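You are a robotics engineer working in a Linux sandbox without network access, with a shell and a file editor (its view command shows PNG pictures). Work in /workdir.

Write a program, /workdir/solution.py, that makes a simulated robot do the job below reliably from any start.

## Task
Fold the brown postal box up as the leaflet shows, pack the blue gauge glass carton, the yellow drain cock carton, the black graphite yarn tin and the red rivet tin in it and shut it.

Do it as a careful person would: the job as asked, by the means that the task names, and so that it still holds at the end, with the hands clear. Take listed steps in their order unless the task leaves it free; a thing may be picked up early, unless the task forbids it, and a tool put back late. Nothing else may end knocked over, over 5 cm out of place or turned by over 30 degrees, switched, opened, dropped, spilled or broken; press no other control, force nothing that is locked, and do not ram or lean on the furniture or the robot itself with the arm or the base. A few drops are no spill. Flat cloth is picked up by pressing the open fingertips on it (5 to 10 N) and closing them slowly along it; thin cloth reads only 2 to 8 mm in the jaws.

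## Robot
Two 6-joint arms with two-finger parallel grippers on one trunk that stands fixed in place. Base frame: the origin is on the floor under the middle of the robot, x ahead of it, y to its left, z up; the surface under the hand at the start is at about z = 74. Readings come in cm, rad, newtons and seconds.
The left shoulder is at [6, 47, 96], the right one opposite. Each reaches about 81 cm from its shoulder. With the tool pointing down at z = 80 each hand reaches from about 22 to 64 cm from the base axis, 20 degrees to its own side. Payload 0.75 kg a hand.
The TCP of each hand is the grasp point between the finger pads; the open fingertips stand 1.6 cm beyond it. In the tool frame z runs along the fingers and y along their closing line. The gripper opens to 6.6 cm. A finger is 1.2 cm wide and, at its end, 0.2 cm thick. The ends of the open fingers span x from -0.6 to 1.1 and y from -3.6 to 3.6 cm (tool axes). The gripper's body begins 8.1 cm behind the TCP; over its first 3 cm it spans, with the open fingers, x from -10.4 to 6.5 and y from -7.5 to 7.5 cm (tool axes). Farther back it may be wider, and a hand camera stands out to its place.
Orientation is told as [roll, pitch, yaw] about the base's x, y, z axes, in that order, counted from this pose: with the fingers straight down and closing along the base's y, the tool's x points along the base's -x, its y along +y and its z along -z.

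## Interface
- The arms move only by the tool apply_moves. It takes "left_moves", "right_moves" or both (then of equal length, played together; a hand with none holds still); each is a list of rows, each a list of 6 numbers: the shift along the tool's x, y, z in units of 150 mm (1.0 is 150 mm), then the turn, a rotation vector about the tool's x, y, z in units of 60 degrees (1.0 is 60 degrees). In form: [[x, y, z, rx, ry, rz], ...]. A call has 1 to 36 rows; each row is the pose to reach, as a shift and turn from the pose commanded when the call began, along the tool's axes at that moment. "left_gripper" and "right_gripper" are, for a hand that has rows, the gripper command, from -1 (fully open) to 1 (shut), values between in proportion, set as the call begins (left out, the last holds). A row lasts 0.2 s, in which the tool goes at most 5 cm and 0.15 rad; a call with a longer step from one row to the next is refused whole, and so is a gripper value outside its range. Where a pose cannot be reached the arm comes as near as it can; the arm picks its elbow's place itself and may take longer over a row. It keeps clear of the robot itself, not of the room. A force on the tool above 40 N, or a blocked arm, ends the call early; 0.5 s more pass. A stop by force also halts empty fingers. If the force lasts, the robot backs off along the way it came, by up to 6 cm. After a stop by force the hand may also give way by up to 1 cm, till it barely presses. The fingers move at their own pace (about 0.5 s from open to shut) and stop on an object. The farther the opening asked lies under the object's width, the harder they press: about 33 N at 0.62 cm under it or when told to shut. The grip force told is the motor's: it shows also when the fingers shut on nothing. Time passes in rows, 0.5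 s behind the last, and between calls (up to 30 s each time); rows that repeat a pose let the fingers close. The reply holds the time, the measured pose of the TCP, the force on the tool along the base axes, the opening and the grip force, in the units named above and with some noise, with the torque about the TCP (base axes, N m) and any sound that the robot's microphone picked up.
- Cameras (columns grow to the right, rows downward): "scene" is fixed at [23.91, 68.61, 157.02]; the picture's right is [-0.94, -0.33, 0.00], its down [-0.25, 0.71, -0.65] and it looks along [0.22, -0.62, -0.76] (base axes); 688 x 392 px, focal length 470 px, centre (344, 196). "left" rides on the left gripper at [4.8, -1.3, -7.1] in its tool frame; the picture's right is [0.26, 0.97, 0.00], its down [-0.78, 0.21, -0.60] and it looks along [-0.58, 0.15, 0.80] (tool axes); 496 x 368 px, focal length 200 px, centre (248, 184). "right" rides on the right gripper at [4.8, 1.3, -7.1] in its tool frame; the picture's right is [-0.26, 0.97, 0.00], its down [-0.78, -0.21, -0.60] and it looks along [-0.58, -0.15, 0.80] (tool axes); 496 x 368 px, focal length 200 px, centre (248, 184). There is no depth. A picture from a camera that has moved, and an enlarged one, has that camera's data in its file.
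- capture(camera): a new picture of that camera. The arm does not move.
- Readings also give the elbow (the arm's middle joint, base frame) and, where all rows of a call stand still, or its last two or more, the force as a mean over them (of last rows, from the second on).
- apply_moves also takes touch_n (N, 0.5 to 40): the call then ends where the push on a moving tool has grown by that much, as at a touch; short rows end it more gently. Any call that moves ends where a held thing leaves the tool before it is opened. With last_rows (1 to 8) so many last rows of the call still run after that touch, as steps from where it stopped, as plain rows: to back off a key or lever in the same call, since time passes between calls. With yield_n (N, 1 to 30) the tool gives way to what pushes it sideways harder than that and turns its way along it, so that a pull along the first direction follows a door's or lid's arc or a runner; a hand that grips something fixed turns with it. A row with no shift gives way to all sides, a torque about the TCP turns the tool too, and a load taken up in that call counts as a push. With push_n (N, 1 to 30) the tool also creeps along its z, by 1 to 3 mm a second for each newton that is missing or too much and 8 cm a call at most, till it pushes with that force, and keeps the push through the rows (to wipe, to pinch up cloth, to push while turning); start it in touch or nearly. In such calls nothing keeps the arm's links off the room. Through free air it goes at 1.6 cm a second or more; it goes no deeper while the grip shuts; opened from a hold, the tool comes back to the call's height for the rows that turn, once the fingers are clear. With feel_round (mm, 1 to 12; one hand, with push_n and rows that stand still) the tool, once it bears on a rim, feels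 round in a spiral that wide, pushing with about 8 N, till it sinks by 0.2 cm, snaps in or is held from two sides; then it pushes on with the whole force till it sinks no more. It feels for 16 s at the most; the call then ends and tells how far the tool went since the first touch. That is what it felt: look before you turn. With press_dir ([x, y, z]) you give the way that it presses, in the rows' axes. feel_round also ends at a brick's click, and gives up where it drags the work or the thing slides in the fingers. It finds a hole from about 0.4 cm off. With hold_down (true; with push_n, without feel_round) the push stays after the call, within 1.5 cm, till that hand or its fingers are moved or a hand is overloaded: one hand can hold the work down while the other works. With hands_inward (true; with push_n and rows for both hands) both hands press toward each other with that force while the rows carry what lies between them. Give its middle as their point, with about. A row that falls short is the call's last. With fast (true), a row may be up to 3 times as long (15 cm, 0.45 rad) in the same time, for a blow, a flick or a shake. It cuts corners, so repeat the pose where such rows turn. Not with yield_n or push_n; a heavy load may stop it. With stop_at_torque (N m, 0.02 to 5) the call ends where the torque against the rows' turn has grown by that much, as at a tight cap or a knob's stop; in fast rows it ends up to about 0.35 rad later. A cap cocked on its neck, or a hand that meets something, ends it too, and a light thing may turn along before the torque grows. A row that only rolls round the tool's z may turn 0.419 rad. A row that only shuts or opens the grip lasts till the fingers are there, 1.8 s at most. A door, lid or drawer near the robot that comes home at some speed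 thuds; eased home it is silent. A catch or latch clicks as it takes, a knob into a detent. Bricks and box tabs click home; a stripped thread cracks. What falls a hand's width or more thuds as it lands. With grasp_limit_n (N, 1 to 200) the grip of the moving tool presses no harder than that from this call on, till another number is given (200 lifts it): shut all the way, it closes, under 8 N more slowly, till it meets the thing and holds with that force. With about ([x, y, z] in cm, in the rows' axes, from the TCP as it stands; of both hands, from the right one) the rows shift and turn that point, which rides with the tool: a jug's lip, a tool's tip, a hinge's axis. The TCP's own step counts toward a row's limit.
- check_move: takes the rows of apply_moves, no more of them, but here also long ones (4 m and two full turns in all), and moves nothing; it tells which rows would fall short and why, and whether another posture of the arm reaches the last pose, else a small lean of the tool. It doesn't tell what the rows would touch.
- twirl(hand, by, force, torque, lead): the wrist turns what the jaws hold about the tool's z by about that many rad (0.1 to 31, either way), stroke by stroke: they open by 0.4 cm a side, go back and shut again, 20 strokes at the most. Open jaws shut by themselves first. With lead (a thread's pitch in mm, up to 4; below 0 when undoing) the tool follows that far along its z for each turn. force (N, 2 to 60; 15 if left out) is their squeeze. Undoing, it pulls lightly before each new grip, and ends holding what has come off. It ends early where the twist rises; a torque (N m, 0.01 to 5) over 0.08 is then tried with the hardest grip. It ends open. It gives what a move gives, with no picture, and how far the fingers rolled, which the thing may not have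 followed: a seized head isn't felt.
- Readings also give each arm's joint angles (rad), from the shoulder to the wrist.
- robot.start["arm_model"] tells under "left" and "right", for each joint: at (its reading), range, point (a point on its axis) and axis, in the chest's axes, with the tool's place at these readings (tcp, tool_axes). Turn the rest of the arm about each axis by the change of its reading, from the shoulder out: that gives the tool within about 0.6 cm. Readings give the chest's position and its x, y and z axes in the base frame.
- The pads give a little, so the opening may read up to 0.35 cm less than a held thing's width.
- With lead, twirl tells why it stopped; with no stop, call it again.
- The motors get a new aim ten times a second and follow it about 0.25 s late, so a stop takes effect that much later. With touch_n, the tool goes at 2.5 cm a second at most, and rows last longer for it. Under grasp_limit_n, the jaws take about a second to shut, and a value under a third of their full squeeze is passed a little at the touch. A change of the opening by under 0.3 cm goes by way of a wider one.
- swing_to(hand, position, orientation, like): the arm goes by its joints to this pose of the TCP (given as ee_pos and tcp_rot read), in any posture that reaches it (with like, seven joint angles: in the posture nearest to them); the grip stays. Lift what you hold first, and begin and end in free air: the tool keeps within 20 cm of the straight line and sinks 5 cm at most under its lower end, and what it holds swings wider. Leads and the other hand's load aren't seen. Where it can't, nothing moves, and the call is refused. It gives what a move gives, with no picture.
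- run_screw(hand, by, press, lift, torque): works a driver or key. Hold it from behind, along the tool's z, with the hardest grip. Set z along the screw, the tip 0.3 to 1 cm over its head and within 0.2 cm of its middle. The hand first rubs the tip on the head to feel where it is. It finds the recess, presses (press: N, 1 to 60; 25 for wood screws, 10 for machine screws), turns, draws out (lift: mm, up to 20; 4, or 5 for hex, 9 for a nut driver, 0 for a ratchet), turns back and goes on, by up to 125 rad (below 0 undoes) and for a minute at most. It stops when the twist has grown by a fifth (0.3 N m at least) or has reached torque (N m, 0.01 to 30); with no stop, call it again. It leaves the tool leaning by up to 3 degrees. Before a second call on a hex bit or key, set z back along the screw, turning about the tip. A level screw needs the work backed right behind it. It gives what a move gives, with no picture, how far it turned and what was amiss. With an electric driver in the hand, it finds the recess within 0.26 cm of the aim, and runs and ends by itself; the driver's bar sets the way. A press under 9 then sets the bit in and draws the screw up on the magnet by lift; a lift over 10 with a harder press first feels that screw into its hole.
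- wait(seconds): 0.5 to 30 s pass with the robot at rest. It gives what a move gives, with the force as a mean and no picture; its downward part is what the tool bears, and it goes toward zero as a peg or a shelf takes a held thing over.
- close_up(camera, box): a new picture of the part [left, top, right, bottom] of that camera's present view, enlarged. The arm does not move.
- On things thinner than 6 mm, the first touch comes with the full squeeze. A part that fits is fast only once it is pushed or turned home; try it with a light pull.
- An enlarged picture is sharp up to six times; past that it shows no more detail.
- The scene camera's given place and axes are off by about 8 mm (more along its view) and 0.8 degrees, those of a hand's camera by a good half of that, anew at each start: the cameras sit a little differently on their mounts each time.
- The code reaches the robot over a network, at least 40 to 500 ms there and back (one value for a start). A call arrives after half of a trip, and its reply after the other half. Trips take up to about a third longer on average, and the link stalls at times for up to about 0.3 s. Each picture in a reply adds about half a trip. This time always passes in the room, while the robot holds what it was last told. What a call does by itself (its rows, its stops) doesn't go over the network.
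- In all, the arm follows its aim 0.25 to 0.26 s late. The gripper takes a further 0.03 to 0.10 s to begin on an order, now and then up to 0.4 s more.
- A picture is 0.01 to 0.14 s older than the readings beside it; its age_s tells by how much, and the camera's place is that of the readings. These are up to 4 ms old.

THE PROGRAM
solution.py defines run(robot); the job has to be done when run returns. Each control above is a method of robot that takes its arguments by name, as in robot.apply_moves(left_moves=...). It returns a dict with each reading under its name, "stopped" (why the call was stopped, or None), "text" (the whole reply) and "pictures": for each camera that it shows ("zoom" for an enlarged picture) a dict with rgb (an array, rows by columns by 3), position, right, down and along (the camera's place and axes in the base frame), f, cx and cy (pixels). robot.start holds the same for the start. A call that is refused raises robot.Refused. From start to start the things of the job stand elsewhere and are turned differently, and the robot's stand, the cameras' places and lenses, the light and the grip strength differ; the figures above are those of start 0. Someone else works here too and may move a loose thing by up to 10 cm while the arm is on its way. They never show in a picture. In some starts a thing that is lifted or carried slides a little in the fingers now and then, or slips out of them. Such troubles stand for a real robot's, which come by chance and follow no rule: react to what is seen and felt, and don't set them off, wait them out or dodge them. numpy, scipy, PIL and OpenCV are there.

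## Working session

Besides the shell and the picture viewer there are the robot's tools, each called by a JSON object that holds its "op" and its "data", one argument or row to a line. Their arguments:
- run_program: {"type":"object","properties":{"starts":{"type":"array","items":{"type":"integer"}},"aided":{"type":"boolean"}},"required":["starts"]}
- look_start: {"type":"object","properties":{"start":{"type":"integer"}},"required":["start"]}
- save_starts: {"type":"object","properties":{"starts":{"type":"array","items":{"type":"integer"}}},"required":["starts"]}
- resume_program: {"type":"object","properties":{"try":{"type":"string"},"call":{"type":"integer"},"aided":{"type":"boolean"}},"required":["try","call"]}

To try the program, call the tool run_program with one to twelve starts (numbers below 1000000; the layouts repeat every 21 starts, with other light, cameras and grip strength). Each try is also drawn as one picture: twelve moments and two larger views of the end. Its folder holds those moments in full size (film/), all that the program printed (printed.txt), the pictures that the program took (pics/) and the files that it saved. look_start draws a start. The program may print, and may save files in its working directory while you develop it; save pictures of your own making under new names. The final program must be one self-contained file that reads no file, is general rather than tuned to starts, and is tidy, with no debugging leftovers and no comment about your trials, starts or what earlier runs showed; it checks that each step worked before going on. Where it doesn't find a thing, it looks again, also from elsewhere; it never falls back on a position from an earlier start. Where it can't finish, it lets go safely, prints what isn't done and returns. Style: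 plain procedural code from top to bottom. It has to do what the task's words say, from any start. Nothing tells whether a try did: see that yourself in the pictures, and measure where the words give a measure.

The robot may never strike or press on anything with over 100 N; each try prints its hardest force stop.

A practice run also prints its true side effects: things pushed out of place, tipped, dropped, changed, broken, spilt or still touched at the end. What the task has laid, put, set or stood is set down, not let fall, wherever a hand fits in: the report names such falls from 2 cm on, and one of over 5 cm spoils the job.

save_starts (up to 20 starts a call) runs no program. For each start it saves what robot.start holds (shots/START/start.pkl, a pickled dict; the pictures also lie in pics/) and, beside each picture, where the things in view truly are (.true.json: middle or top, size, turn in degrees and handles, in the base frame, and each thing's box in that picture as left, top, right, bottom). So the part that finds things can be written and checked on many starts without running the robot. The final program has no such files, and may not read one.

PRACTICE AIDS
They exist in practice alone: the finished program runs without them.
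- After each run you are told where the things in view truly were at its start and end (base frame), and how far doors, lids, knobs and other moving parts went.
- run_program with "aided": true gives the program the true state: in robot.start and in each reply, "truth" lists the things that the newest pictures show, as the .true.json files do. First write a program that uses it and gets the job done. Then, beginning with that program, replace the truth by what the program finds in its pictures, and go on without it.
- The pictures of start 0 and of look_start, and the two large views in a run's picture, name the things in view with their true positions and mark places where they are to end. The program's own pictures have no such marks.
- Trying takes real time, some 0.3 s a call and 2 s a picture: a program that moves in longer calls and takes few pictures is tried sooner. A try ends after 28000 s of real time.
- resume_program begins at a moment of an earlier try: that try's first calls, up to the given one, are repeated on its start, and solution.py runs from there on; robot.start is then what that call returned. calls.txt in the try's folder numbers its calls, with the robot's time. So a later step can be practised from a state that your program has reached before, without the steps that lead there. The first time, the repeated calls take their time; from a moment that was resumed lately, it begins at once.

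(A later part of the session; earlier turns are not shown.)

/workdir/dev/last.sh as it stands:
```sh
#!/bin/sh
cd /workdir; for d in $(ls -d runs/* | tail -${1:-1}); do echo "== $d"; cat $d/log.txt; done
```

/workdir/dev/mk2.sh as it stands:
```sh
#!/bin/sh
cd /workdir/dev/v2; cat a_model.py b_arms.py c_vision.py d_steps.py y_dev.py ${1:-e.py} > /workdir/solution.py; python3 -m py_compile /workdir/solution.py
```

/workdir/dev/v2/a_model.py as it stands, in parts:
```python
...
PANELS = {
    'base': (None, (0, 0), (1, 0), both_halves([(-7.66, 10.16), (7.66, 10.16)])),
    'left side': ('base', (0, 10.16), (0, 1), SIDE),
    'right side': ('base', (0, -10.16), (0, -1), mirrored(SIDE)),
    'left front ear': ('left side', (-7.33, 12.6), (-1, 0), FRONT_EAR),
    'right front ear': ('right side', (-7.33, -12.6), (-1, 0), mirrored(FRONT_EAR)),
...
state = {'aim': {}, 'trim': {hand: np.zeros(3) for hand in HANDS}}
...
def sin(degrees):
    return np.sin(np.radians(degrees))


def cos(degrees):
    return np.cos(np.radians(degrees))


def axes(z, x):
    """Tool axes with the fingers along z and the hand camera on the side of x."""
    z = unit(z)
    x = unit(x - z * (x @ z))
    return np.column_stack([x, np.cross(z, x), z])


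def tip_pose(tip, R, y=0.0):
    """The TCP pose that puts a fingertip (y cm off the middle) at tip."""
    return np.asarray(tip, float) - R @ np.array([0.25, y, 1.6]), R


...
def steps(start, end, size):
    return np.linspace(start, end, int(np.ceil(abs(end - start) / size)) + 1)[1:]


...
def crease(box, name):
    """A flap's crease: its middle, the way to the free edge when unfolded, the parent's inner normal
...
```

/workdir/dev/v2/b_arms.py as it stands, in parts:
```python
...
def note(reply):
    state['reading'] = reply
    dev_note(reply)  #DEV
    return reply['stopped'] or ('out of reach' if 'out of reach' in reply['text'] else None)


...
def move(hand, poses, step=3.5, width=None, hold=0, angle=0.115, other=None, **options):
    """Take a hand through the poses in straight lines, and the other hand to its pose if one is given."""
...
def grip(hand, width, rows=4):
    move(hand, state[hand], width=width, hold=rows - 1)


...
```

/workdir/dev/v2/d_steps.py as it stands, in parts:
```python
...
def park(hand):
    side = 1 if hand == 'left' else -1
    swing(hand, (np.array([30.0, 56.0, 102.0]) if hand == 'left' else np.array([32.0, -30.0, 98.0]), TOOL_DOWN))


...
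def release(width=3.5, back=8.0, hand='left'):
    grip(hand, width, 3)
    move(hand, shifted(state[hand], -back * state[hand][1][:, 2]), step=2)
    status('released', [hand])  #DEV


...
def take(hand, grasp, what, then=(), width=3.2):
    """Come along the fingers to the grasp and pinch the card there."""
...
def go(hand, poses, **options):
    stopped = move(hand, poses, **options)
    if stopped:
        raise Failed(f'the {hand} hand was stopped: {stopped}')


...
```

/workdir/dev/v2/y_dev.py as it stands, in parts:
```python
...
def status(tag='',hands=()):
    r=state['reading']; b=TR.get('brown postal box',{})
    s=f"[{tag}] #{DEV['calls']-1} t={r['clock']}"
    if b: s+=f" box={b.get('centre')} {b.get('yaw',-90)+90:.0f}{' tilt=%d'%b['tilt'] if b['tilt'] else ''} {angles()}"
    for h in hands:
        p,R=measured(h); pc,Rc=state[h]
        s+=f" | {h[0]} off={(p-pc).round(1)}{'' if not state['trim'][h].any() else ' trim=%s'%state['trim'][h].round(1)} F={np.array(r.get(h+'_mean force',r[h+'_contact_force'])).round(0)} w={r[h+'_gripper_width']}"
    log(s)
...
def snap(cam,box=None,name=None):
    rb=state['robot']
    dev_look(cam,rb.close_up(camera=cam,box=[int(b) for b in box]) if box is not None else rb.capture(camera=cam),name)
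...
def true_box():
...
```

View /workdir/runs/003_start0/leaflet.png

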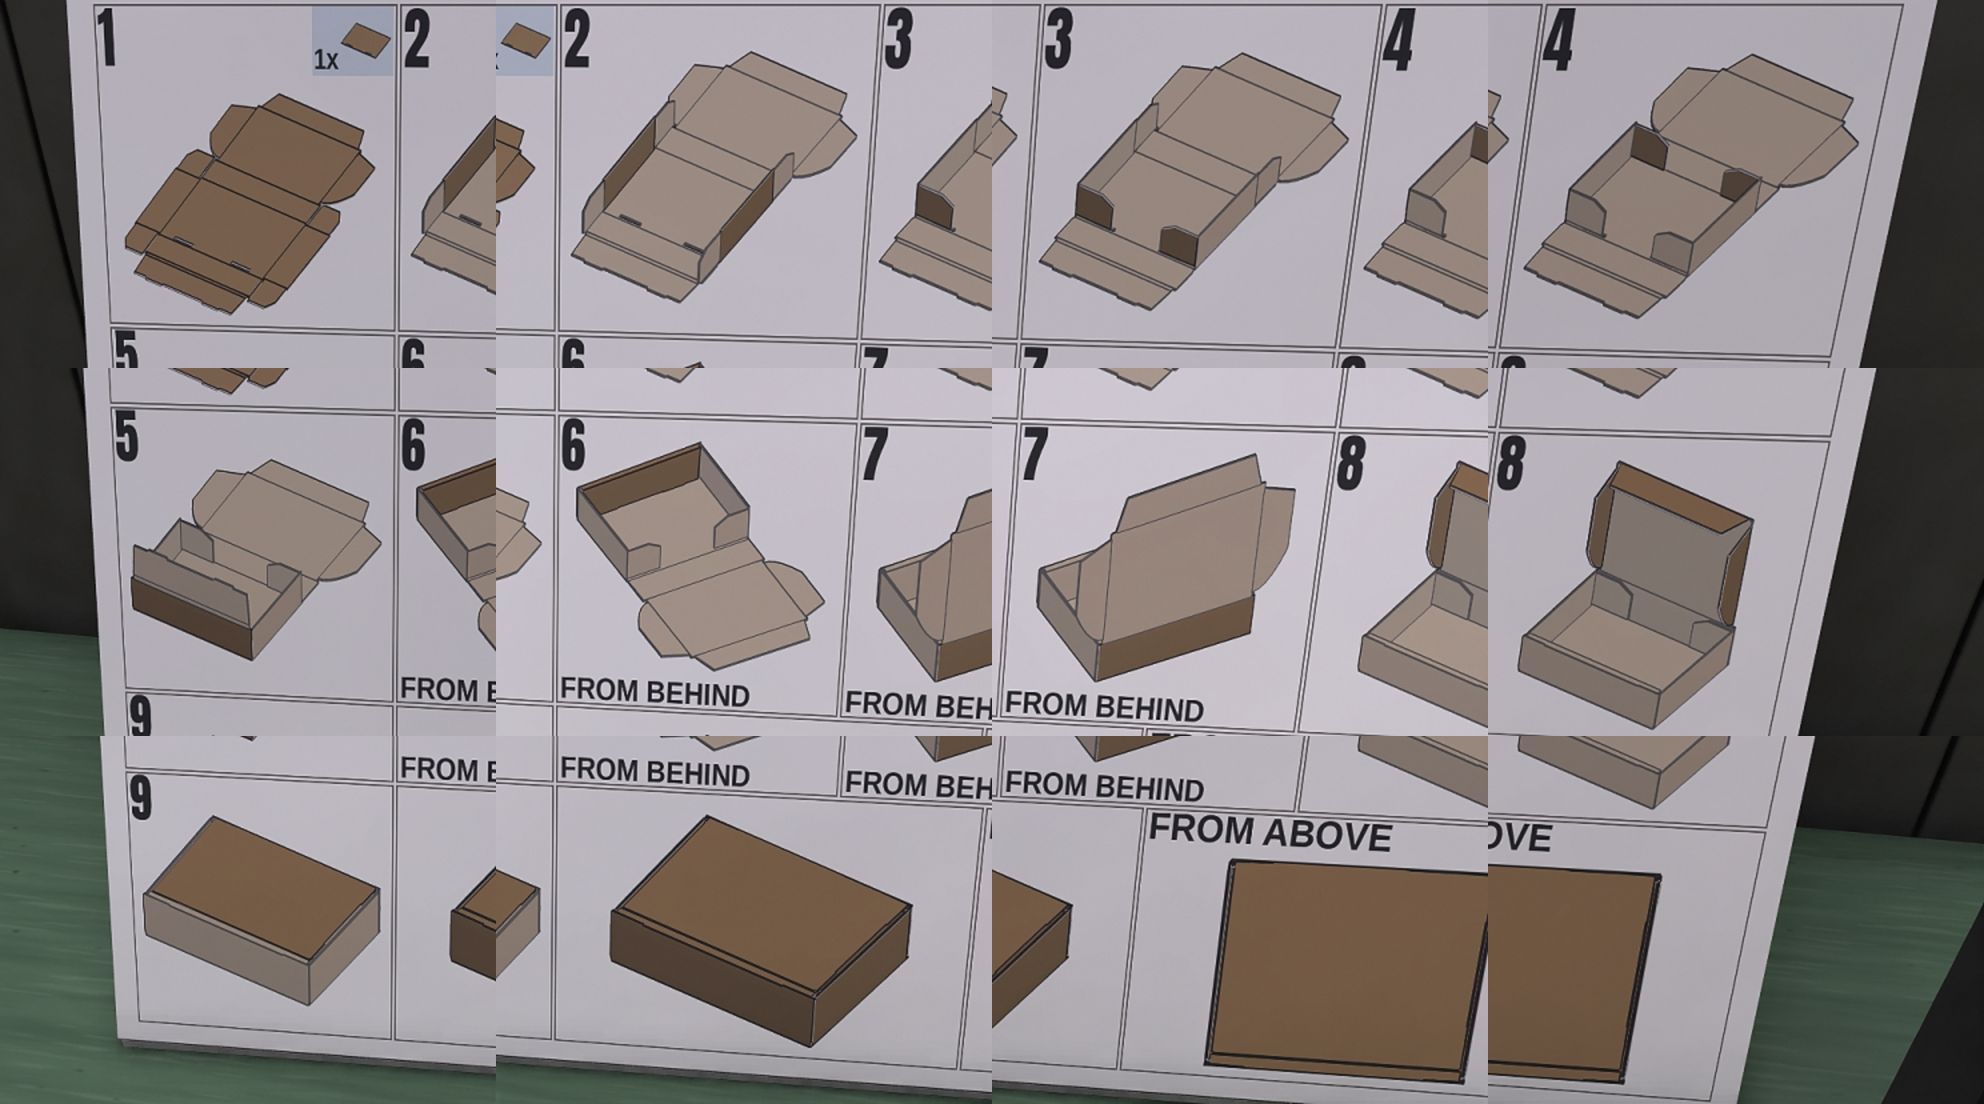

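```bash
cd /workdir; grep -n "ear\|released\|pinched\|around" runs/058_start10/log.txt | cut -c1-230 | head -30; cat dev/v2/e_k.py dev/v2/e_fr.py dev/v2/e_l.py; tail -25 runs/058_start10/solution.py
```

```text
11:[around] #107 t=187.2 box=[37.9, 32.3, 74.1] 0 ls=69 rs=81 rfe=-2 rbe=-2 | l off=[0.1 0.  0.1] F=[2. 2. 5.] w=3.2
12:[left front ear 152] #110 t=199.9 box=[38.3, 32.6, 74.2] 2 ls=72 rs=81 lfe=150 rfe=-2 | l off=[ 0.1 -0.   0.1] F=[-4. -1.  9.] w=0.2
13:[released] #113 t=206.6 box=[38.3, 32.6, 74.2] 2 ls=70 rs=81 lfe=80 rfe=-2 rbe=-2 | l off=[-0.1 -0.  -0.1] F=[ 1.  0. -7.] w=2.48
14:[around] #115 t=210.8 box=[38.3, 32.6, 74.2] 2 ls=70 rs=81 lfe=80 rfe=-2 rbe=-2 | l off=[ 0.  -0.1 -0. ] F=[ 0. -2.  4.] w=3.17
15:[right front ear 152] #118 t=224.0 box=[38.7, 32.2, 74.2] -1 ls=70 rs=71 lfe=80 rfe=147 rbe=-2 | l off=[-0.   0.2  0. ] F=[-5.  5.  4.] w=0.18
16:[released] #121 t=230.7 box=[38.7, 32.2, 74.2] -1 ls=70 rs=81 lfe=80 rfe=78 rbe=-2 | l off=[-0.  -0.1 -0.2] F=[ 0. -0. -8.] w=2.49
17:[around] #123 t=236.8 box=[38.7, 32.2, 74.2] -1 ls=70 rs=81 lfe=80 rbe=-2 | l off=[ 0.  -0.   0.1] F=[2. 1. 5.] w=3.18
18:[left back ear 152] #126 t=249.7 box=[38.3, 32.5, 74.2] -3 ls=73 rs=81 lfe=80 lbe=148 rbe=-2 | l off=[ 0.1 -0.1  0.1] F=[ 8. -2. -3.] w=0.2
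19:[released] #129 t=257.4 box=[38.3, 32.3, 74.1] -2 ls=70 rs=81 lfe=80 rfe=78 lbe=79 rbe=-2 | l off=[-0.1  0.1 -0.4] F=[-1.  0. -6.] w=2.5
20:[around] #131 t=264.2 box=[38.3, 32.3, 74.1] -2 ls=70 rs=81 rfe=78 lbe=79 rbe=-2 | l off=[-0.1 -0.1  0. ] F=[ 2. -2.  5.] w=3.18
21:[right back ear 152] #134 t=277.3 box=[37.2, 32.1, 74.2] 1 ls=70 rs=71 rfe=78 lbe=79 rbe=145 | l off=[0.  0.3 0.1] F=[1. 1. 0.] w=0.2
22:[released] #137 t=284.0 box=[37.4, 32.2, 74.2] 2 ls=70 rs=82 lfe=79 rfe=78 lbe=79 rbe=78 | l off=[-0.1 -0.  -0.3] F=[ 0. -1. -7.] w=2.49
23:[around] #139 t=288.1 box=[37.4, 32.2, 74.2] 2 ls=70 rs=82 lfe=79 rfe=78 lbe=79 rbe=78 | l off=[-0.  -0.1 -0.2] F=[ 1. -2.  4.] w=3.21
27:[released] #147 t=303.9 box=[43.2, 28.4, 74.2] 9 ls=70 rs=80 lfe=79 rfe=78 lbe=79 rbe=78 fw=17 | l off=[-0.1  0.  -0.4] F=[ 1. -0. -8.] w=2.47
28:[around] #149 t=308.3 box=[43.2, 28.4, 74.2] 9 ls=70 lfe=79 lbe=79 rbe=78 fw=17 | l off=[ 0.1  0.1 -0.1] F=[2. 0. 3.] w=3.19
RESUME=None
def ok(hand,pose):
    p0,R0=state['aim'][hand]['command']; p,R=pose
    up=(np.array([p[0],p[1],84.]),R)
    r=state['robot'].check_move(**{hand+'_moves':[np.r_[R0.T@(p-p0)/15,rotation_vector(R0.T@R)*3/np.pi].tolist() for p,R in (up,pose)]})
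    DEV['txt']=r['text']
    return 'short' not in r['text']
def body():
    park('right'); park('left'); grip('left',0)
    for y,cam,lean,w in ((13,-Y,0,0),(20,-Y,0,0),(30,-Y,0,0),(13,-X,0,0),(13,-Y,-12,0),(13,-Y,0,6.6)):
        R=axes(leaning(X,lean),cam); out=[]
        swing('left',tip_pose([30,y,86],R)); grip('left',w)
        for x in (20,21.5,23,24.5,26,27.5):
            lo,hi=72,80
            for k in range(5):
                mid=(lo+hi)/2
                if ok('left',tip_pose([x,y,mid],R)): hi=mid
                else: lo=mid
            out.append(hi)
        log(y,cam,lean,w,out)
RESUME=None
def body():
    rng=np.random.default_rng(1); data=[]
    for hand in HANDS:
        other='right' if hand=='left' else 'left'
        swing(other,(np.array([30.0,56.0 if other=='left' else -50,102.0]),TOOL_DOWN))
        for k in range(5):
            tip=np.array([rng.uniform(26,48),rng.uniform(5,40) if hand=='left' else rng.uniform(-20,14),rng.uniform(84,90)])
            way=unit((tip-SHOULDER[hand])*[1,1,0])
            pose=tip_pose(tip,axes(leaning(way,lean_for(hand,tip,way,least=rng.uniform(0,30),reach=52)),-way))
            swing(hand,pose); qd=joints_for(hand,as_read(hand,pose,joints(hand)),joints(hand))[0]
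            data.append((hand,'swing',None,qd,joints(hand),state['reading'][hand+'_contact_force']))
            for j in range(7):
                q0=qd
                p=(pose[0]+rng.uniform(-3.5,3.5,3),rotation(rng.uniform(-.15,.15,3))@pose[1])
                move(hand,p,step=1.5,hold=1)
                qd=joints_for(hand,p,joints(hand))[0]
                data.append((hand,'move',q0,qd,joints(hand),state['reading'][hand+'_contact_force']))
                if j==3:
                    note(state['robot'].wait(seconds=2)); data.append((hand,'wait',q0,qd,joints(hand),state['reading'][hand+'_contact_force']))
    pickle.dump(data,open('fr.pkl','wb'))
RESUME='/workdir/runs/028_start10'
def body():
    box=true_look()
    lift_edge(box,'left side',4.79)
    box=true_look()
    lift_edge(box,'right side',4.79,force=4)
    shot('c'); status('end')
def find(box,flaps=(),u=2,lid=False):
    views=view_from('left',box_point(box,u,0),0,10,180,34)
    tb=true_look(lid)
    try:
        b,n=refine(search_place(box,views,4,10),views,flaps)
        log('   seen',angles(b),n,'| true',angles(tb))
    except Exception as e: log('vision',repr(e))
    state['box']=tb; keep()
    return tb
RESUME='/workdir/runs/057_start10'
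def body():
    squeeze_flat(true_box(), 'right side', 1.3)
    for name in ('left front ear','right front ear','left back ear','right back ear'):
        box=true_look()
        fold_ear(box,name)
    box=true_look()
    tip_forward(box,{**box,'x':45,'y':27,'yaw':0},'right front ear',46)
    box=true_look()
    turn_box(box,{**box,'x':41,'y':4.1+19.7,'yaw':90})
    shot('turned',22)
    roll_front_wall(true_box())
    release(3.5, 9,'right')
    park('right')
    grip('left',3); let_go('left',9)
    shot('c'); status('end')
```

```bash
cd /workdir/dev/v2; cat > e.py <<'EOF'
RESUME='/workdir/runs/067_start10'
def body():
    name='left back ear'
    def pose(box,a,far,slant,deep=0.5):
        point, flat, normal, axis = crease(box, name)
        up, way = axis * np.sign(axis[2]), cos(a) * flat + sin(a) * normal
        return tip_pose(point + far * way + deep * up, axes(-cos(slant)*up-sin(slant)*way, -way))
    first=True
    for far,slant,deep,end,dwell in ((3.5,0,.5,150,0),(3.5,0,.5,150,0),(3.5,0,.5,150,12),(3.5,0,1.0,163,0),(3.3,20,0.8,172,0)):
        box=true_box()
        start = box[name]
        path = [pose(box, a, far, slant, deep) for a in steps(start, end, 7)]
        if first: take('left', pose(box, start, far, slant, deep), name, path)
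        else: move('left', pose(box, start, far, slant, deep), hold=1); grip('left',0)
        first=False
        move('left', path[:-2], hold=1); a=TR[name]['now']
        move('left', path[-2:], hold=2)
        if dwell: note(state['robot'].wait(seconds=dwell)); snap('scene')
        status(f'{far,slant,deep,end,dwell} {a}', ['left'])  #DEV
        move('left', [pose(box, a, far, slant, deep) for a in steps(end, 92, 7)], hold=1)
        grip('left',3); status('rest')
    release(3,8)
    park('left'); snap('scene'); status('end')
EOF
sh ../mk2.sh
```

```text
(no output)
```

{"op": "resume_program", "data": {
  "try": "067_start10",
  "call": 196,
  "aided": true
}}

```text
start 10: the program ran to its end; ended at 478 s after 38 calls; force stops 1, the hardest at 40 N; side effects: post box front is still touched; post box inner is still touched; post box left dust is still touched; picture: runs/069_start10/film.png
truly, at the start (base frame, cm): brown postal box middle [42.6, 28.2, 74.1], turned -63.0 degrees; blue gauge glass carton middle [43.2, -1.3, 76.0], turned -82.0 degrees; brown postal box inside top [42.8, 28.2, 74.3], turned -63.0 degrees; yellow drain cock carton middle [31.6, -2.5, 76.0], turned -82.0 degrees; black graphite yarn tin middle [44.5, -10.4, 75.9], turned -82.0 degrees; red rivet tin middle [32.9, -11.6, 75.9], turned -82.0 degrees; order board middle [37.6, -5.9, 74.5], turned -82.0 degrees; brown postal box front wall middle [33.6, 23.6, 74.1], turned to -0.0 degrees (shut 90.0, open 0.0); brown postal box wall top middle [31.2, 22.3, 74.1], turned to -0.0 degrees (shut 90.0, open 0.0); brown postal box inner wall middle [28.8, 21.1, 74.1], turned to -0.0 degrees (shut 90.0, open 0.0); brown postal box right front ear middle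 [39.2, 12.3, 74.1], turned to -0.0 degrees (shut 90.0, open 0.0); brown postal box right side middle [48.3, 17.0, 74.1], turned to 0.0 degrees (shut 90.0, open 0.0); brown postal box left front ear middle [27.8, 34.7, 74.1], turned to -0.0 degrees (shut 90.0, open 0.0); brown postal box left side middle [36.9, 39.4, 74.1], turned to 0.0 degrees (shut 90.0, open 0.0); brown postal box back wall middle [51.6, 32.7, 74.1], turned to -0.0 degrees (shut 90.0, open 0.0); brown postal box right back ear middle [57.2, 21.5, 74.1], turned to 0.0 degrees (shut 90.0, open 0.0)
truly, at the end (base frame, cm): brown postal box middle [36.2, 15.5, 75.2], turned 13.0 degrees; blue gauge glass carton middle [43.2, -1.3, 76.0], turned -82.0 degrees; brown postal box inside top [36.2, 15.6, 75.3], turned 13.0 degrees; yellow drain cock carton middle [31.6, -2.5, 76.0], turned -82.0 degrees; black graphite yarn tin middle [44.5, -10.4, 75.9], turned -82.0 degrees; brown postal box left front ear middle [30.8, 6.5, 76.7], turned to 89.6 degrees (shut 90.0, open 0.0); brown postal box inner wall middle [37.8, 8.4, 76.7], turned to 92.0 degrees (shut 90.0, open 0.0); brown postal box front wall middle [38.0, 7.8, 76.6], turned to 89.5 degrees (shut 90.0, open 0.0); brown postal box wall top middle [38.0, 7.8, 79.0], turned to 88.6 degrees (shut 90.0, open 0.0); brown postal box left side middle [26.3, 12.9, 77.6], turned to 89.1 degrees (shut 90.0, open 0.0); order board middle [37.6, -5.9, 74.5], turned -82.0 degrees; brown postal box right side middle [46.2, 17.5, 77.5], turned to 89.1 degrees (shut 90.0, open 0.0); brown postal box back wall middle [34.0, 25.2, 76.4], turned to -1.8 degrees (shut 90.0, open 0.0); brown postal box left back ear middle [23.7, 22.5, 78.8], turned to -9.1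 degrees (shut 90.0, open 0.0); brown postal box right back ear middle [41.9, 24.5, 78.6], turned to 77.0 degrees (shut 90.0, open 0.0); brown postal box lid flap middle [29.8, 43.4, 77.9], turned to 0.0 degrees (shut 90.0, open 0.0)
truly, parts that move: brown postal box front wall turns from 90 (shut) to 0 (open) degrees: -0 at the start, -0 to 89.5 on the way, 89.5 at the end; brown postal box wall top turns from 90 (shut) to 0 (open) degrees: -0 at the start, -0 to 88.8 on the way, 88.6 at the end; brown postal box inner wall turns from 90 (shut) to 0 (open) degrees: -0 at the start, -0 to 92.2 on the way, 92 at the end; brown postal box right front ear turns from 90 (shut) to 0 (open) degrees: -0 at the start, -0 to -0 on the way, -0 at the end; brown postal box right side turns from 90 (shut) to 0 (open) degrees: 0 at the start, 0 to 89.1 on the way, 89.1 at the end; brown postal box left front ear turns from 90 (shut) to 0 (open) degrees: -0 at the start, -0 to 89.6 on the way, 89.6 at the end; brown postal box left side turns from 90 (shut) to 0 (open) degrees: 0 at the start, 0 to 90 on the way, 89.1 at the end; brown postal box back wall turns from 90 (shut) to 0 (open) degrees: -0 at the start, -3.7 to -0 on the way, -1.8 at the end
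```

```bash
sh /workdir/dev/last.sh | cut -c1-260 | sed -E 's/ (ls|rs|lfe|rfe|fw|wt|iw)=[0-9]+//g'
```

```text
== runs/069_start10
resumed 390.0 390.0
[around] #197 t=394.3 box=[38.7, 15.4, 75.5] 94 tilt=10 lbe=79 rbe=77 bw=-2 | l off=[ 0.1 -0.1  0.2] F=[ 1. -1.  4.] w=3.16
  !! short left [3.5  2.91 0.49] 15deg goal [30.79 18.45 80.81] #199
  !! short left [4.12 3.41 0.58] 27deg goal [30.14 17.91 80.71] #200
  text ['left hand out of reach, approached as far as the arm can: row 1 (row 1: the arm would meet the other arm; short by 0.4 cm and 0.105 rad)']
[(3.5, 0, 0.5, 150, 0) 96.6] #200 t=399.8 box=[39.6, 14.6, 75.5] 81 tilt=10 lbe=97 rbe=77 bw=-2 | l off=[0. 0. 0.] F=[ 9. 18.  7.] w=0.45
  !! short left [2.47 0.22 0.01] 31deg goal [31.79 21.1  81.28] #201
  text ['left hand out of reach, approached as far as the arm can: row 1 (row 1: the arm would meet the other arm; short by 1.4 cm and 0.087 rad)']
  !! STOP left #202 stopped in row 2 (right hand): the force on the tool passed its limit at 40 N (the readings are from
[rest] #202 t=401.7 box=[38.0, 15.6, 75.5] 96 tilt=10 lbe=80 rbe=77 bw=-3 lid=-2
  !! STOP left #205 stopped in row 10 (left hand): the arm was blocked (hand on the other arm); the commanded pose is no
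  !! short left [4.18 3.13 0.97] 20deg goal [29.39 17.92 80.69] #206
  text ['left hand out of reach, approached as far as the arm can: row 4 (row 4: the arm would meet the other arm; short by 1.2 cm and 0.087 rad)']
[(3.5, 0, 0.5, 150, 0) 94.6] #206 t=410.6 box=[39.0, 14.6, 75.6] 80 tilt=11 lbe=103 rbe=77 bw=-3 lid=-2 | l off=[0. 0. 0.] F=[ 7. 16.  5.] w=0.38
  !! short left [ 2.61 -0.14  0.4 ] 38deg goal [30.94 21.16 81.25] #207
  text ['left hand out of reach, approached as far as the arm can: row 1 (row 1: the arm would meet the other arm; short by 1.8 cm and 0.087 rad)']
  !! short left [-2.92 -2.61 -0.08] 10deg goal [33.55 21.02 81.65] #208
[rest] #208 t=413.1 box=[37.0, 15.7, 75.4] 99 tilt=10 lbe=79 rbe=77 bw=-4 lid=-2
  !! short left [-2.74 -2.27 -0.08] 12deg goal [29.5  21.68 81.37] #209
  !! short left [-2.78 -2.28 -0.07] 11deg goal [29.5  21.68 81.37] #210
  !! short left [-1.79  0.06  0.19] 15deg goal [28.91 18.16 80.77] #211
  text ['left hand out of reach, approached as far as the arm can: row 6 (row 6: the arm would meet the other arm; short by 0.2 cm and 0.07 rad)']
  !! short left [-1.23  0.61  0.27] 27deg goal [28.32 17.57 80.68] #212
  text ['left hand out of reach, approached as far as the arm can: row 1 (row 1: the arm would meet the other arm; short by 0.9 cm and 0.087 rad)']
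[(3.5, 0, 0.5, 150, 12) 47.2] #214 t=433.3 box=[36.2, 16.0, 75.4] 103 tilt=9 lbe=47 rbe=77 bw=-3 | l off=[-0.  -0.2 -0. ] F=[-1.  9.  4.] w=0.0
  !! short left [-2.64 -2.9  -0.3 ] 31deg goal [29.68 20.89 81.22] #215
  text ['left hand out of reach, approached as far as the arm can: row 1 (row 1: the arm would meet the other arm; short by 0.8 cm and 0.087 rad)']
[rest] #216 t=436.2 box=[36.2, 15.9, 75.3] 103 tilt=9 lbe=47 rbe=77 bw=-2
  !! short left [0.3  0.35 0.42] 17deg goal [27.34 17.17 81.02] #219
  text ['left hand out of reach, approached as far as the arm can: row 26 (row 26: the arm would meet the other arm; short by 0.3 cm and 0.087 rad)']
  !! short left [1.04 0.87 0.49] 31deg goal [26.63 16.65 80.95] #220
  text ['left hand out of reach, approached as far as the arm can: row 1 (row 1: the arm would meet the other arm; short by 0.5 cm and 0.105 rad)']
[(3.5, 0, 1.0, 163, 0) -8.3] #220 t=448.5 box=[36.8, 15.6, 75.4] 101 tilt=10 lbe=-8 rbe=77 bw=-3 | l off=[0. 0. 0.] F=[-4.  7.  2.] w=0.0
  !! short left [-0.77 -3.05 -0.1 ] 40deg goal [28.44 20.56 81.54] #221
  text ['left hand out of reach, approached as far as the arm can: row 1 (row 1: the arm would meet the other arm; short by 0.7 cm and 0.105 rad)']
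[rest] #222 t=451.0 box=[36.4, 15.8, 75.4] 103 tilt=9 lbe=-8 rbe=77 bw=-3
  !! short left [3.38 2.61 0.58] 6deg goal [28.93 18.87 80.89] #225
  !! STOP left #226 stopped in row 4 (left hand): the arm was blocked (hand on the other arm); the commanded pose is now
  !! STOP left #227 stopped in row 6 (left hand): the arm was blocked (hand on the other arm); the commanded pose is now
  text ['left hand out of reach, approached as far as the arm can: row 5 (row 5: the arm would meet the other arm; short by 0.5 cm and 0.052 rad)']
[(3.3, 20, 0.8, 172, 0) -9.1] #227 t=469.5 box=[36.1, 15.6, 75.2] 103 tilt=8 lbe=-9 rbe=77 bw=-2 lid=-2 | l off=[0. 0. 0.] F=[-0. -0.  0.] w=0.03
  !! short left [5.17 1.6  0.37] 49deg goal [28.97 20.59 81.16] #228
  text ['left hand out of reach, approached as far as the arm can: row 3 (row 3: the arm would meet the other arm; short by 0.7 cm and 0.035 rad)']
[rest] #229 t=472.4 box=[35.7, 15.7, 75.1] 102 tilt=7 lbe=-9 rbe=77
  !! short left [-1.96  2.97 -6.09] 3deg goal [36.2  19.2  88.66] #231
  text ['left hand out of reach, approached as far as the arm can: row 2 (row 2: the arm would meet the other arm; short by 1.5 cm and 0.0 rad)']
[released] #231 t=474.9 box=[35.6, 15.7, 75.2] 101 tilt=7 lbe=-9 rbe=77 bw=-2 | l off=[0. 0. 0.] F=[ 12.  19. -12.] w=2.99
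[end] #233 t=477.4 box=[36.2, 15.5, 75.2] 103 tilt=7 lbe=-9 rbe=77 bw=-2
```

```bash
cd /workdir/dev/v2; grep " 230.7 " /workdir/runs/058_start10/calls.txt; cat > e.py <<'EOF'
RESUME='/workdir/runs/058_start10'
def body():
    def pose(box,a,far,slant,deep,side=None):
        point, flat, normal, axis = crease({**box, PANELS[name][0]: side} if side else box, name)
        up, way = axis * np.sign(axis[2]), cos(a) * flat + sin(a) * normal
        return tip_pose(point + far * way + deep * up, axes(-cos(slant)*up-sin(slant)*way, way))
    for name,trials in (('left back ear',((3.3,0,.5,152,0),(3.3,0,.5,152,0),(3.3,0,.5,152,12),(3.6,0,1.0,168,0))),('right back ear',((3.3,18,0.8,172,0),(3.3,18,0.8,172,0)))):
      first=True
      for far,slant,deep,end,dwell in trials:
        box=true_box()
        start = box[name]
        path = [pose(box, a, far, slant, deep,72) for a in steps(start, end, 7)]
        if first: take('left', pose(box, start, far, slant, deep), name, path)
        else: go('left', pose(box, start, far, slant, deep), hold=1); grip('left',0)
        first=False
        go('left', path[:-2], hold=1); a=TR[name]['now']
        go('left', path[-2:], hold=2)
        if dwell: note(state['robot'].wait(seconds=dwell)); snap('scene')
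        status(f'{far,slant,deep,end,dwell} {a}', ['left'])  #DEV
        go('left', [pose(box, a, far, slant, deep,78) for a in steps(end, 88, 7)], hold=1)
        grip('left',3); status('rest')
      release(3,8)
EOF
sh ../mk2.sh
```

```text
121 230.7 s apply_moves
```

{"op": "resume_program", "data": {
  "try": "058_start10",
  "call": 121,
  "aided": true
}}

```text
start 10: the program ran to its end; ended at 367 s after 46 calls; force stops 0; side effects: none; picture: runs/070_start10/film.png
truly, at the start (base frame, cm): brown postal box middle [42.6, 28.2, 74.1], turned -63.0 degrees; blue gauge glass carton middle [43.2, -1.3, 76.0], turned -82.0 degrees; brown postal box inside top [42.8, 28.2, 74.3], turned -63.0 degrees; yellow drain cock carton middle [31.6, -2.5, 76.0], turned -82.0 degrees; black graphite yarn tin middle [44.5, -10.4, 75.9], turned -82.0 degrees; red rivet tin middle [32.9, -11.6, 75.9], turned -82.0 degrees; order board middle [37.6, -5.9, 74.5], turned -82.0 degrees; brown postal box front wall middle [33.6, 23.6, 74.1], turned to -0.0 degrees (shut 90.0, open 0.0); brown postal box wall top middle [31.2, 22.3, 74.1], turned to -0.0 degrees (shut 90.0, open 0.0); brown postal box inner wall middle [28.8, 21.1, 74.1], turned to -0.0 degrees (shut 90.0, open 0.0); brown postal box right front ear middle [39.2, 12.3, 74.1], turned to -0.0 degrees (shut 90.0, open 0.0); brown postal box right side middle [48.3, 17.0, 74.1], turned to 0.0 degrees (shut 90.0, open 0.0); brown postal box left front ear middle [27.8, 34.7, 74.1], turned to -0.0 degrees (shut 90.0, open 0.0); brown postal box left side middle [36.9, 39.4, 74.1], turned to 0.0 degrees (shut 90.0, open 0.0); brown postal box back wall middle [51.6, 32.7, 74.1], turned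 to -0.0 degrees (shut 90.0, open 0.0); brown postal box right back ear middle [57.2, 21.5, 74.1], turned to 0.0 degrees (shut 90.0, open 0.0)
truly, at the end (base frame, cm): brown postal box middle [32.0, 31.3, 74.2], turned -80.0 degrees; blue gauge glass carton middle [43.2, -1.3, 76.0], turned -82.0 degrees; brown postal box inside top [32.2, 31.3, 74.3], turned -80.0 degrees; yellow drain cock carton middle [31.6, -2.5, 76.0], turned -82.0 degrees; black graphite yarn tin middle [44.5, -10.4, 75.9], turned -82.0 degrees; red rivet tin middle [32.9, -11.6, 75.9], turned -82.0 degrees; brown postal box right back ear middle [41.1, 24.6, 77.2], turned to 79.7 degrees (shut 90.0, open 0.0); brown postal box right side middle [33.9, 20.7, 76.5], turned to 74.4 degrees (shut 90.0, open 0.0); brown postal box back wall middle [41.9, 33.1, 74.2], turned to -0.0 degrees (shut 90.0, open 0.0); brown postal box right lid wing middle [53.7, 23.6, 74.2], turned to 1.1 degrees (shut 90.0, open 0.0); brown postal box left back ear middle [38.0, 41.0, 77.3], turned to 82.3 degrees (shut 90.0, open 0.0); brown postal box lid middle [51.3, 34.8, 74.1], turned to 0.0 degrees (shut 90.0, open 0.0); brown postal box right front ear middle [25.6, 21.9, 77.2], turned to 78.0 degrees (shut 90.0, open 0.0); brown postal box left side middle [30.0, 42.1, 76.4], turned to 70.1 degrees (shut 90.0, open 0.0); brown postal box front wall middle [22.1, 29.5, 74.2], turned to 0.9 degrees (shut 90.0, open 0.0); brown postal box left front ear middle [22.7, 38.0, 77.4], turned to 79.2 degrees (shut 90.0, open 0.0)
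truly, parts that move: brown postal box front wall turns from 90 (shut) to 0 (open) degrees: -0 at the start, -0 to 1.1 on the way, 0.9 at the end; brown postal box wall top turns from 90 (shut) to 0 (open) degrees: -0 at the start, -0.1 to -0 on the way, -0.1 at the end; brown postal box inner wall turns from 90 (shut) to 0 (open) degrees: -0 at the start, -0 to -0 on the way, -0 at the end; brown postal box right front ear turns from 90 (shut) to 0 (open) degrees: -0 at the start, -16 to 146.6 on the way, 78 at the end; brown postal box right side turns from 90 (shut) to 0 (open) degrees: 0 at the start, 0 to 144.3 on the way, 74.4 at the end; brown postal box left front ear turns from 90 (shut) to 0 (open) degrees: -0 at the start, -1.8 to 150.1 on the way, 79.2 at the end; brown postal box left side turns from 90 (shut) to 0 (open) degrees: 0 at the start, 0 to 91.7 on the way, 70.1 at the end; brown postal box back wall turns from 90 (shut) to 0 (open) degrees: -0 at the start, -0.9 to 0.2 on the way, -0 at the end
```

```bash
sh /workdir/dev/last.sh | cut -c1-260 | sed -E 's/ (lfe|rfe|fw|wt|iw)=[0-9]+//g'
```

```text
== runs/070_start10
resumed 230.7 230.7
[around] #123 t=236.8 box=[38.7, 32.2, 74.2] -1 ls=70 rs=81 rbe=-2 | l off=[ 0. -0.  0.] F=[2. 0. 5.] w=3.17
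[(3.3, 0, 0.5, 152, 0) 136.8] #127 t=250.4 box=[38.4, 32.5, 74.2] -2 ls=73 rs=81 lbe=148 rbe=-2 | l off=[ 0.1 -0.1  0.1] F=[12. -1. -2.] w=0.18
[rest] #129 t=256.2 box=[38.3, 32.4, 74.1] -2 ls=70 rs=81 lbe=80 rbe=-2
[(3.3, 0, 0.5, 152, 0) 139.1] #133 t=263.8 box=[38.0, 32.5, 74.2] -3 ls=71 rs=81 lbe=149 rbe=-2 | l off=[ 0.  -0.1 -0. ] F=[10. -0. -0.] w=0.2
[rest] #135 t=268.9 box=[38.0, 32.5, 74.1] -3 ls=70 rs=81 lbe=84 rbe=-2
[(3.3, 0, 0.5, 152, 12) 138.9] #141 t=290.9 box=[37.4, 32.7, 74.2] -5 ls=71 rs=81 lbe=148 rbe=-2 | l off=[ 0.  -0.1  0.1] F=[ 8. -1. -0.] w=0.19
[rest] #143 t=296.4 box=[37.6, 32.7, 74.1] -4 ls=70 rs=81 lbe=87 rbe=-2
[(3.6, 0, 1.0, 168, 0) 154.5] #147 t=306.4 box=[36.4, 33.6, 74.2] -10 ls=71 rs=81 lbe=157 rbe=-2 | l off=[ 0.2 -0.2  0.1] F=[ 6. -2.  0.] w=0.2
[rest] #149 t=314.1 box=[36.2, 33.4, 74.1] -10 ls=70 rs=81 lbe=82 rbe=-2
[released] #151 t=317.0 box=[36.2, 33.4, 74.1] -10 ls=70 rs=81 lbe=82 rbe=-2 | l off=[ 0.1  0.1 -0.3] F=[ 0. -1. -8.] w=2.97
[around] #153 t=323.6 box=[36.2, 33.4, 74.1] -10 ls=70 rs=81 lbe=82 rbe=-2 | l off=[-0.1 -0.  -0.2] F=[ 8. -5. -0.] w=3.19
[(3.3, 18, 0.8, 172, 0) 154.3] #157 t=338.3 box=[34.0, 32.7, 74.2] -1 ls=70 rs=69 lbe=82 rbe=157 | l off=[0.1 0.3 0.1] F=[-4.  9.  8.] w=0.24
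[rest] #159 t=345.9 box=[33.7, 32.4, 74.2] 2 ls=70 rs=73 lbe=82 rbe=76
[(3.3, 18, 0.8, 172, 0) 156.7] #163 t=356.5 box=[32.1, 31.4, 74.2] 10 ls=70 rs=69 lbe=82 rbe=158 | l off=[0.1 0.4 0.1] F=[-5.  9.  7.] w=0.24
[rest] #165 t=364.1 box=[32.0, 31.3, 74.2] 10 ls=70 rs=74 lbe=82 rbe=80
[released] #167 t=366.9 box=[32.0, 31.3, 74.2] 10 ls=70 rs=74 lbe=82 rbe=80 | l off=[0. 0. 0.] F=[-0. -0. -7.] w=2.98
```

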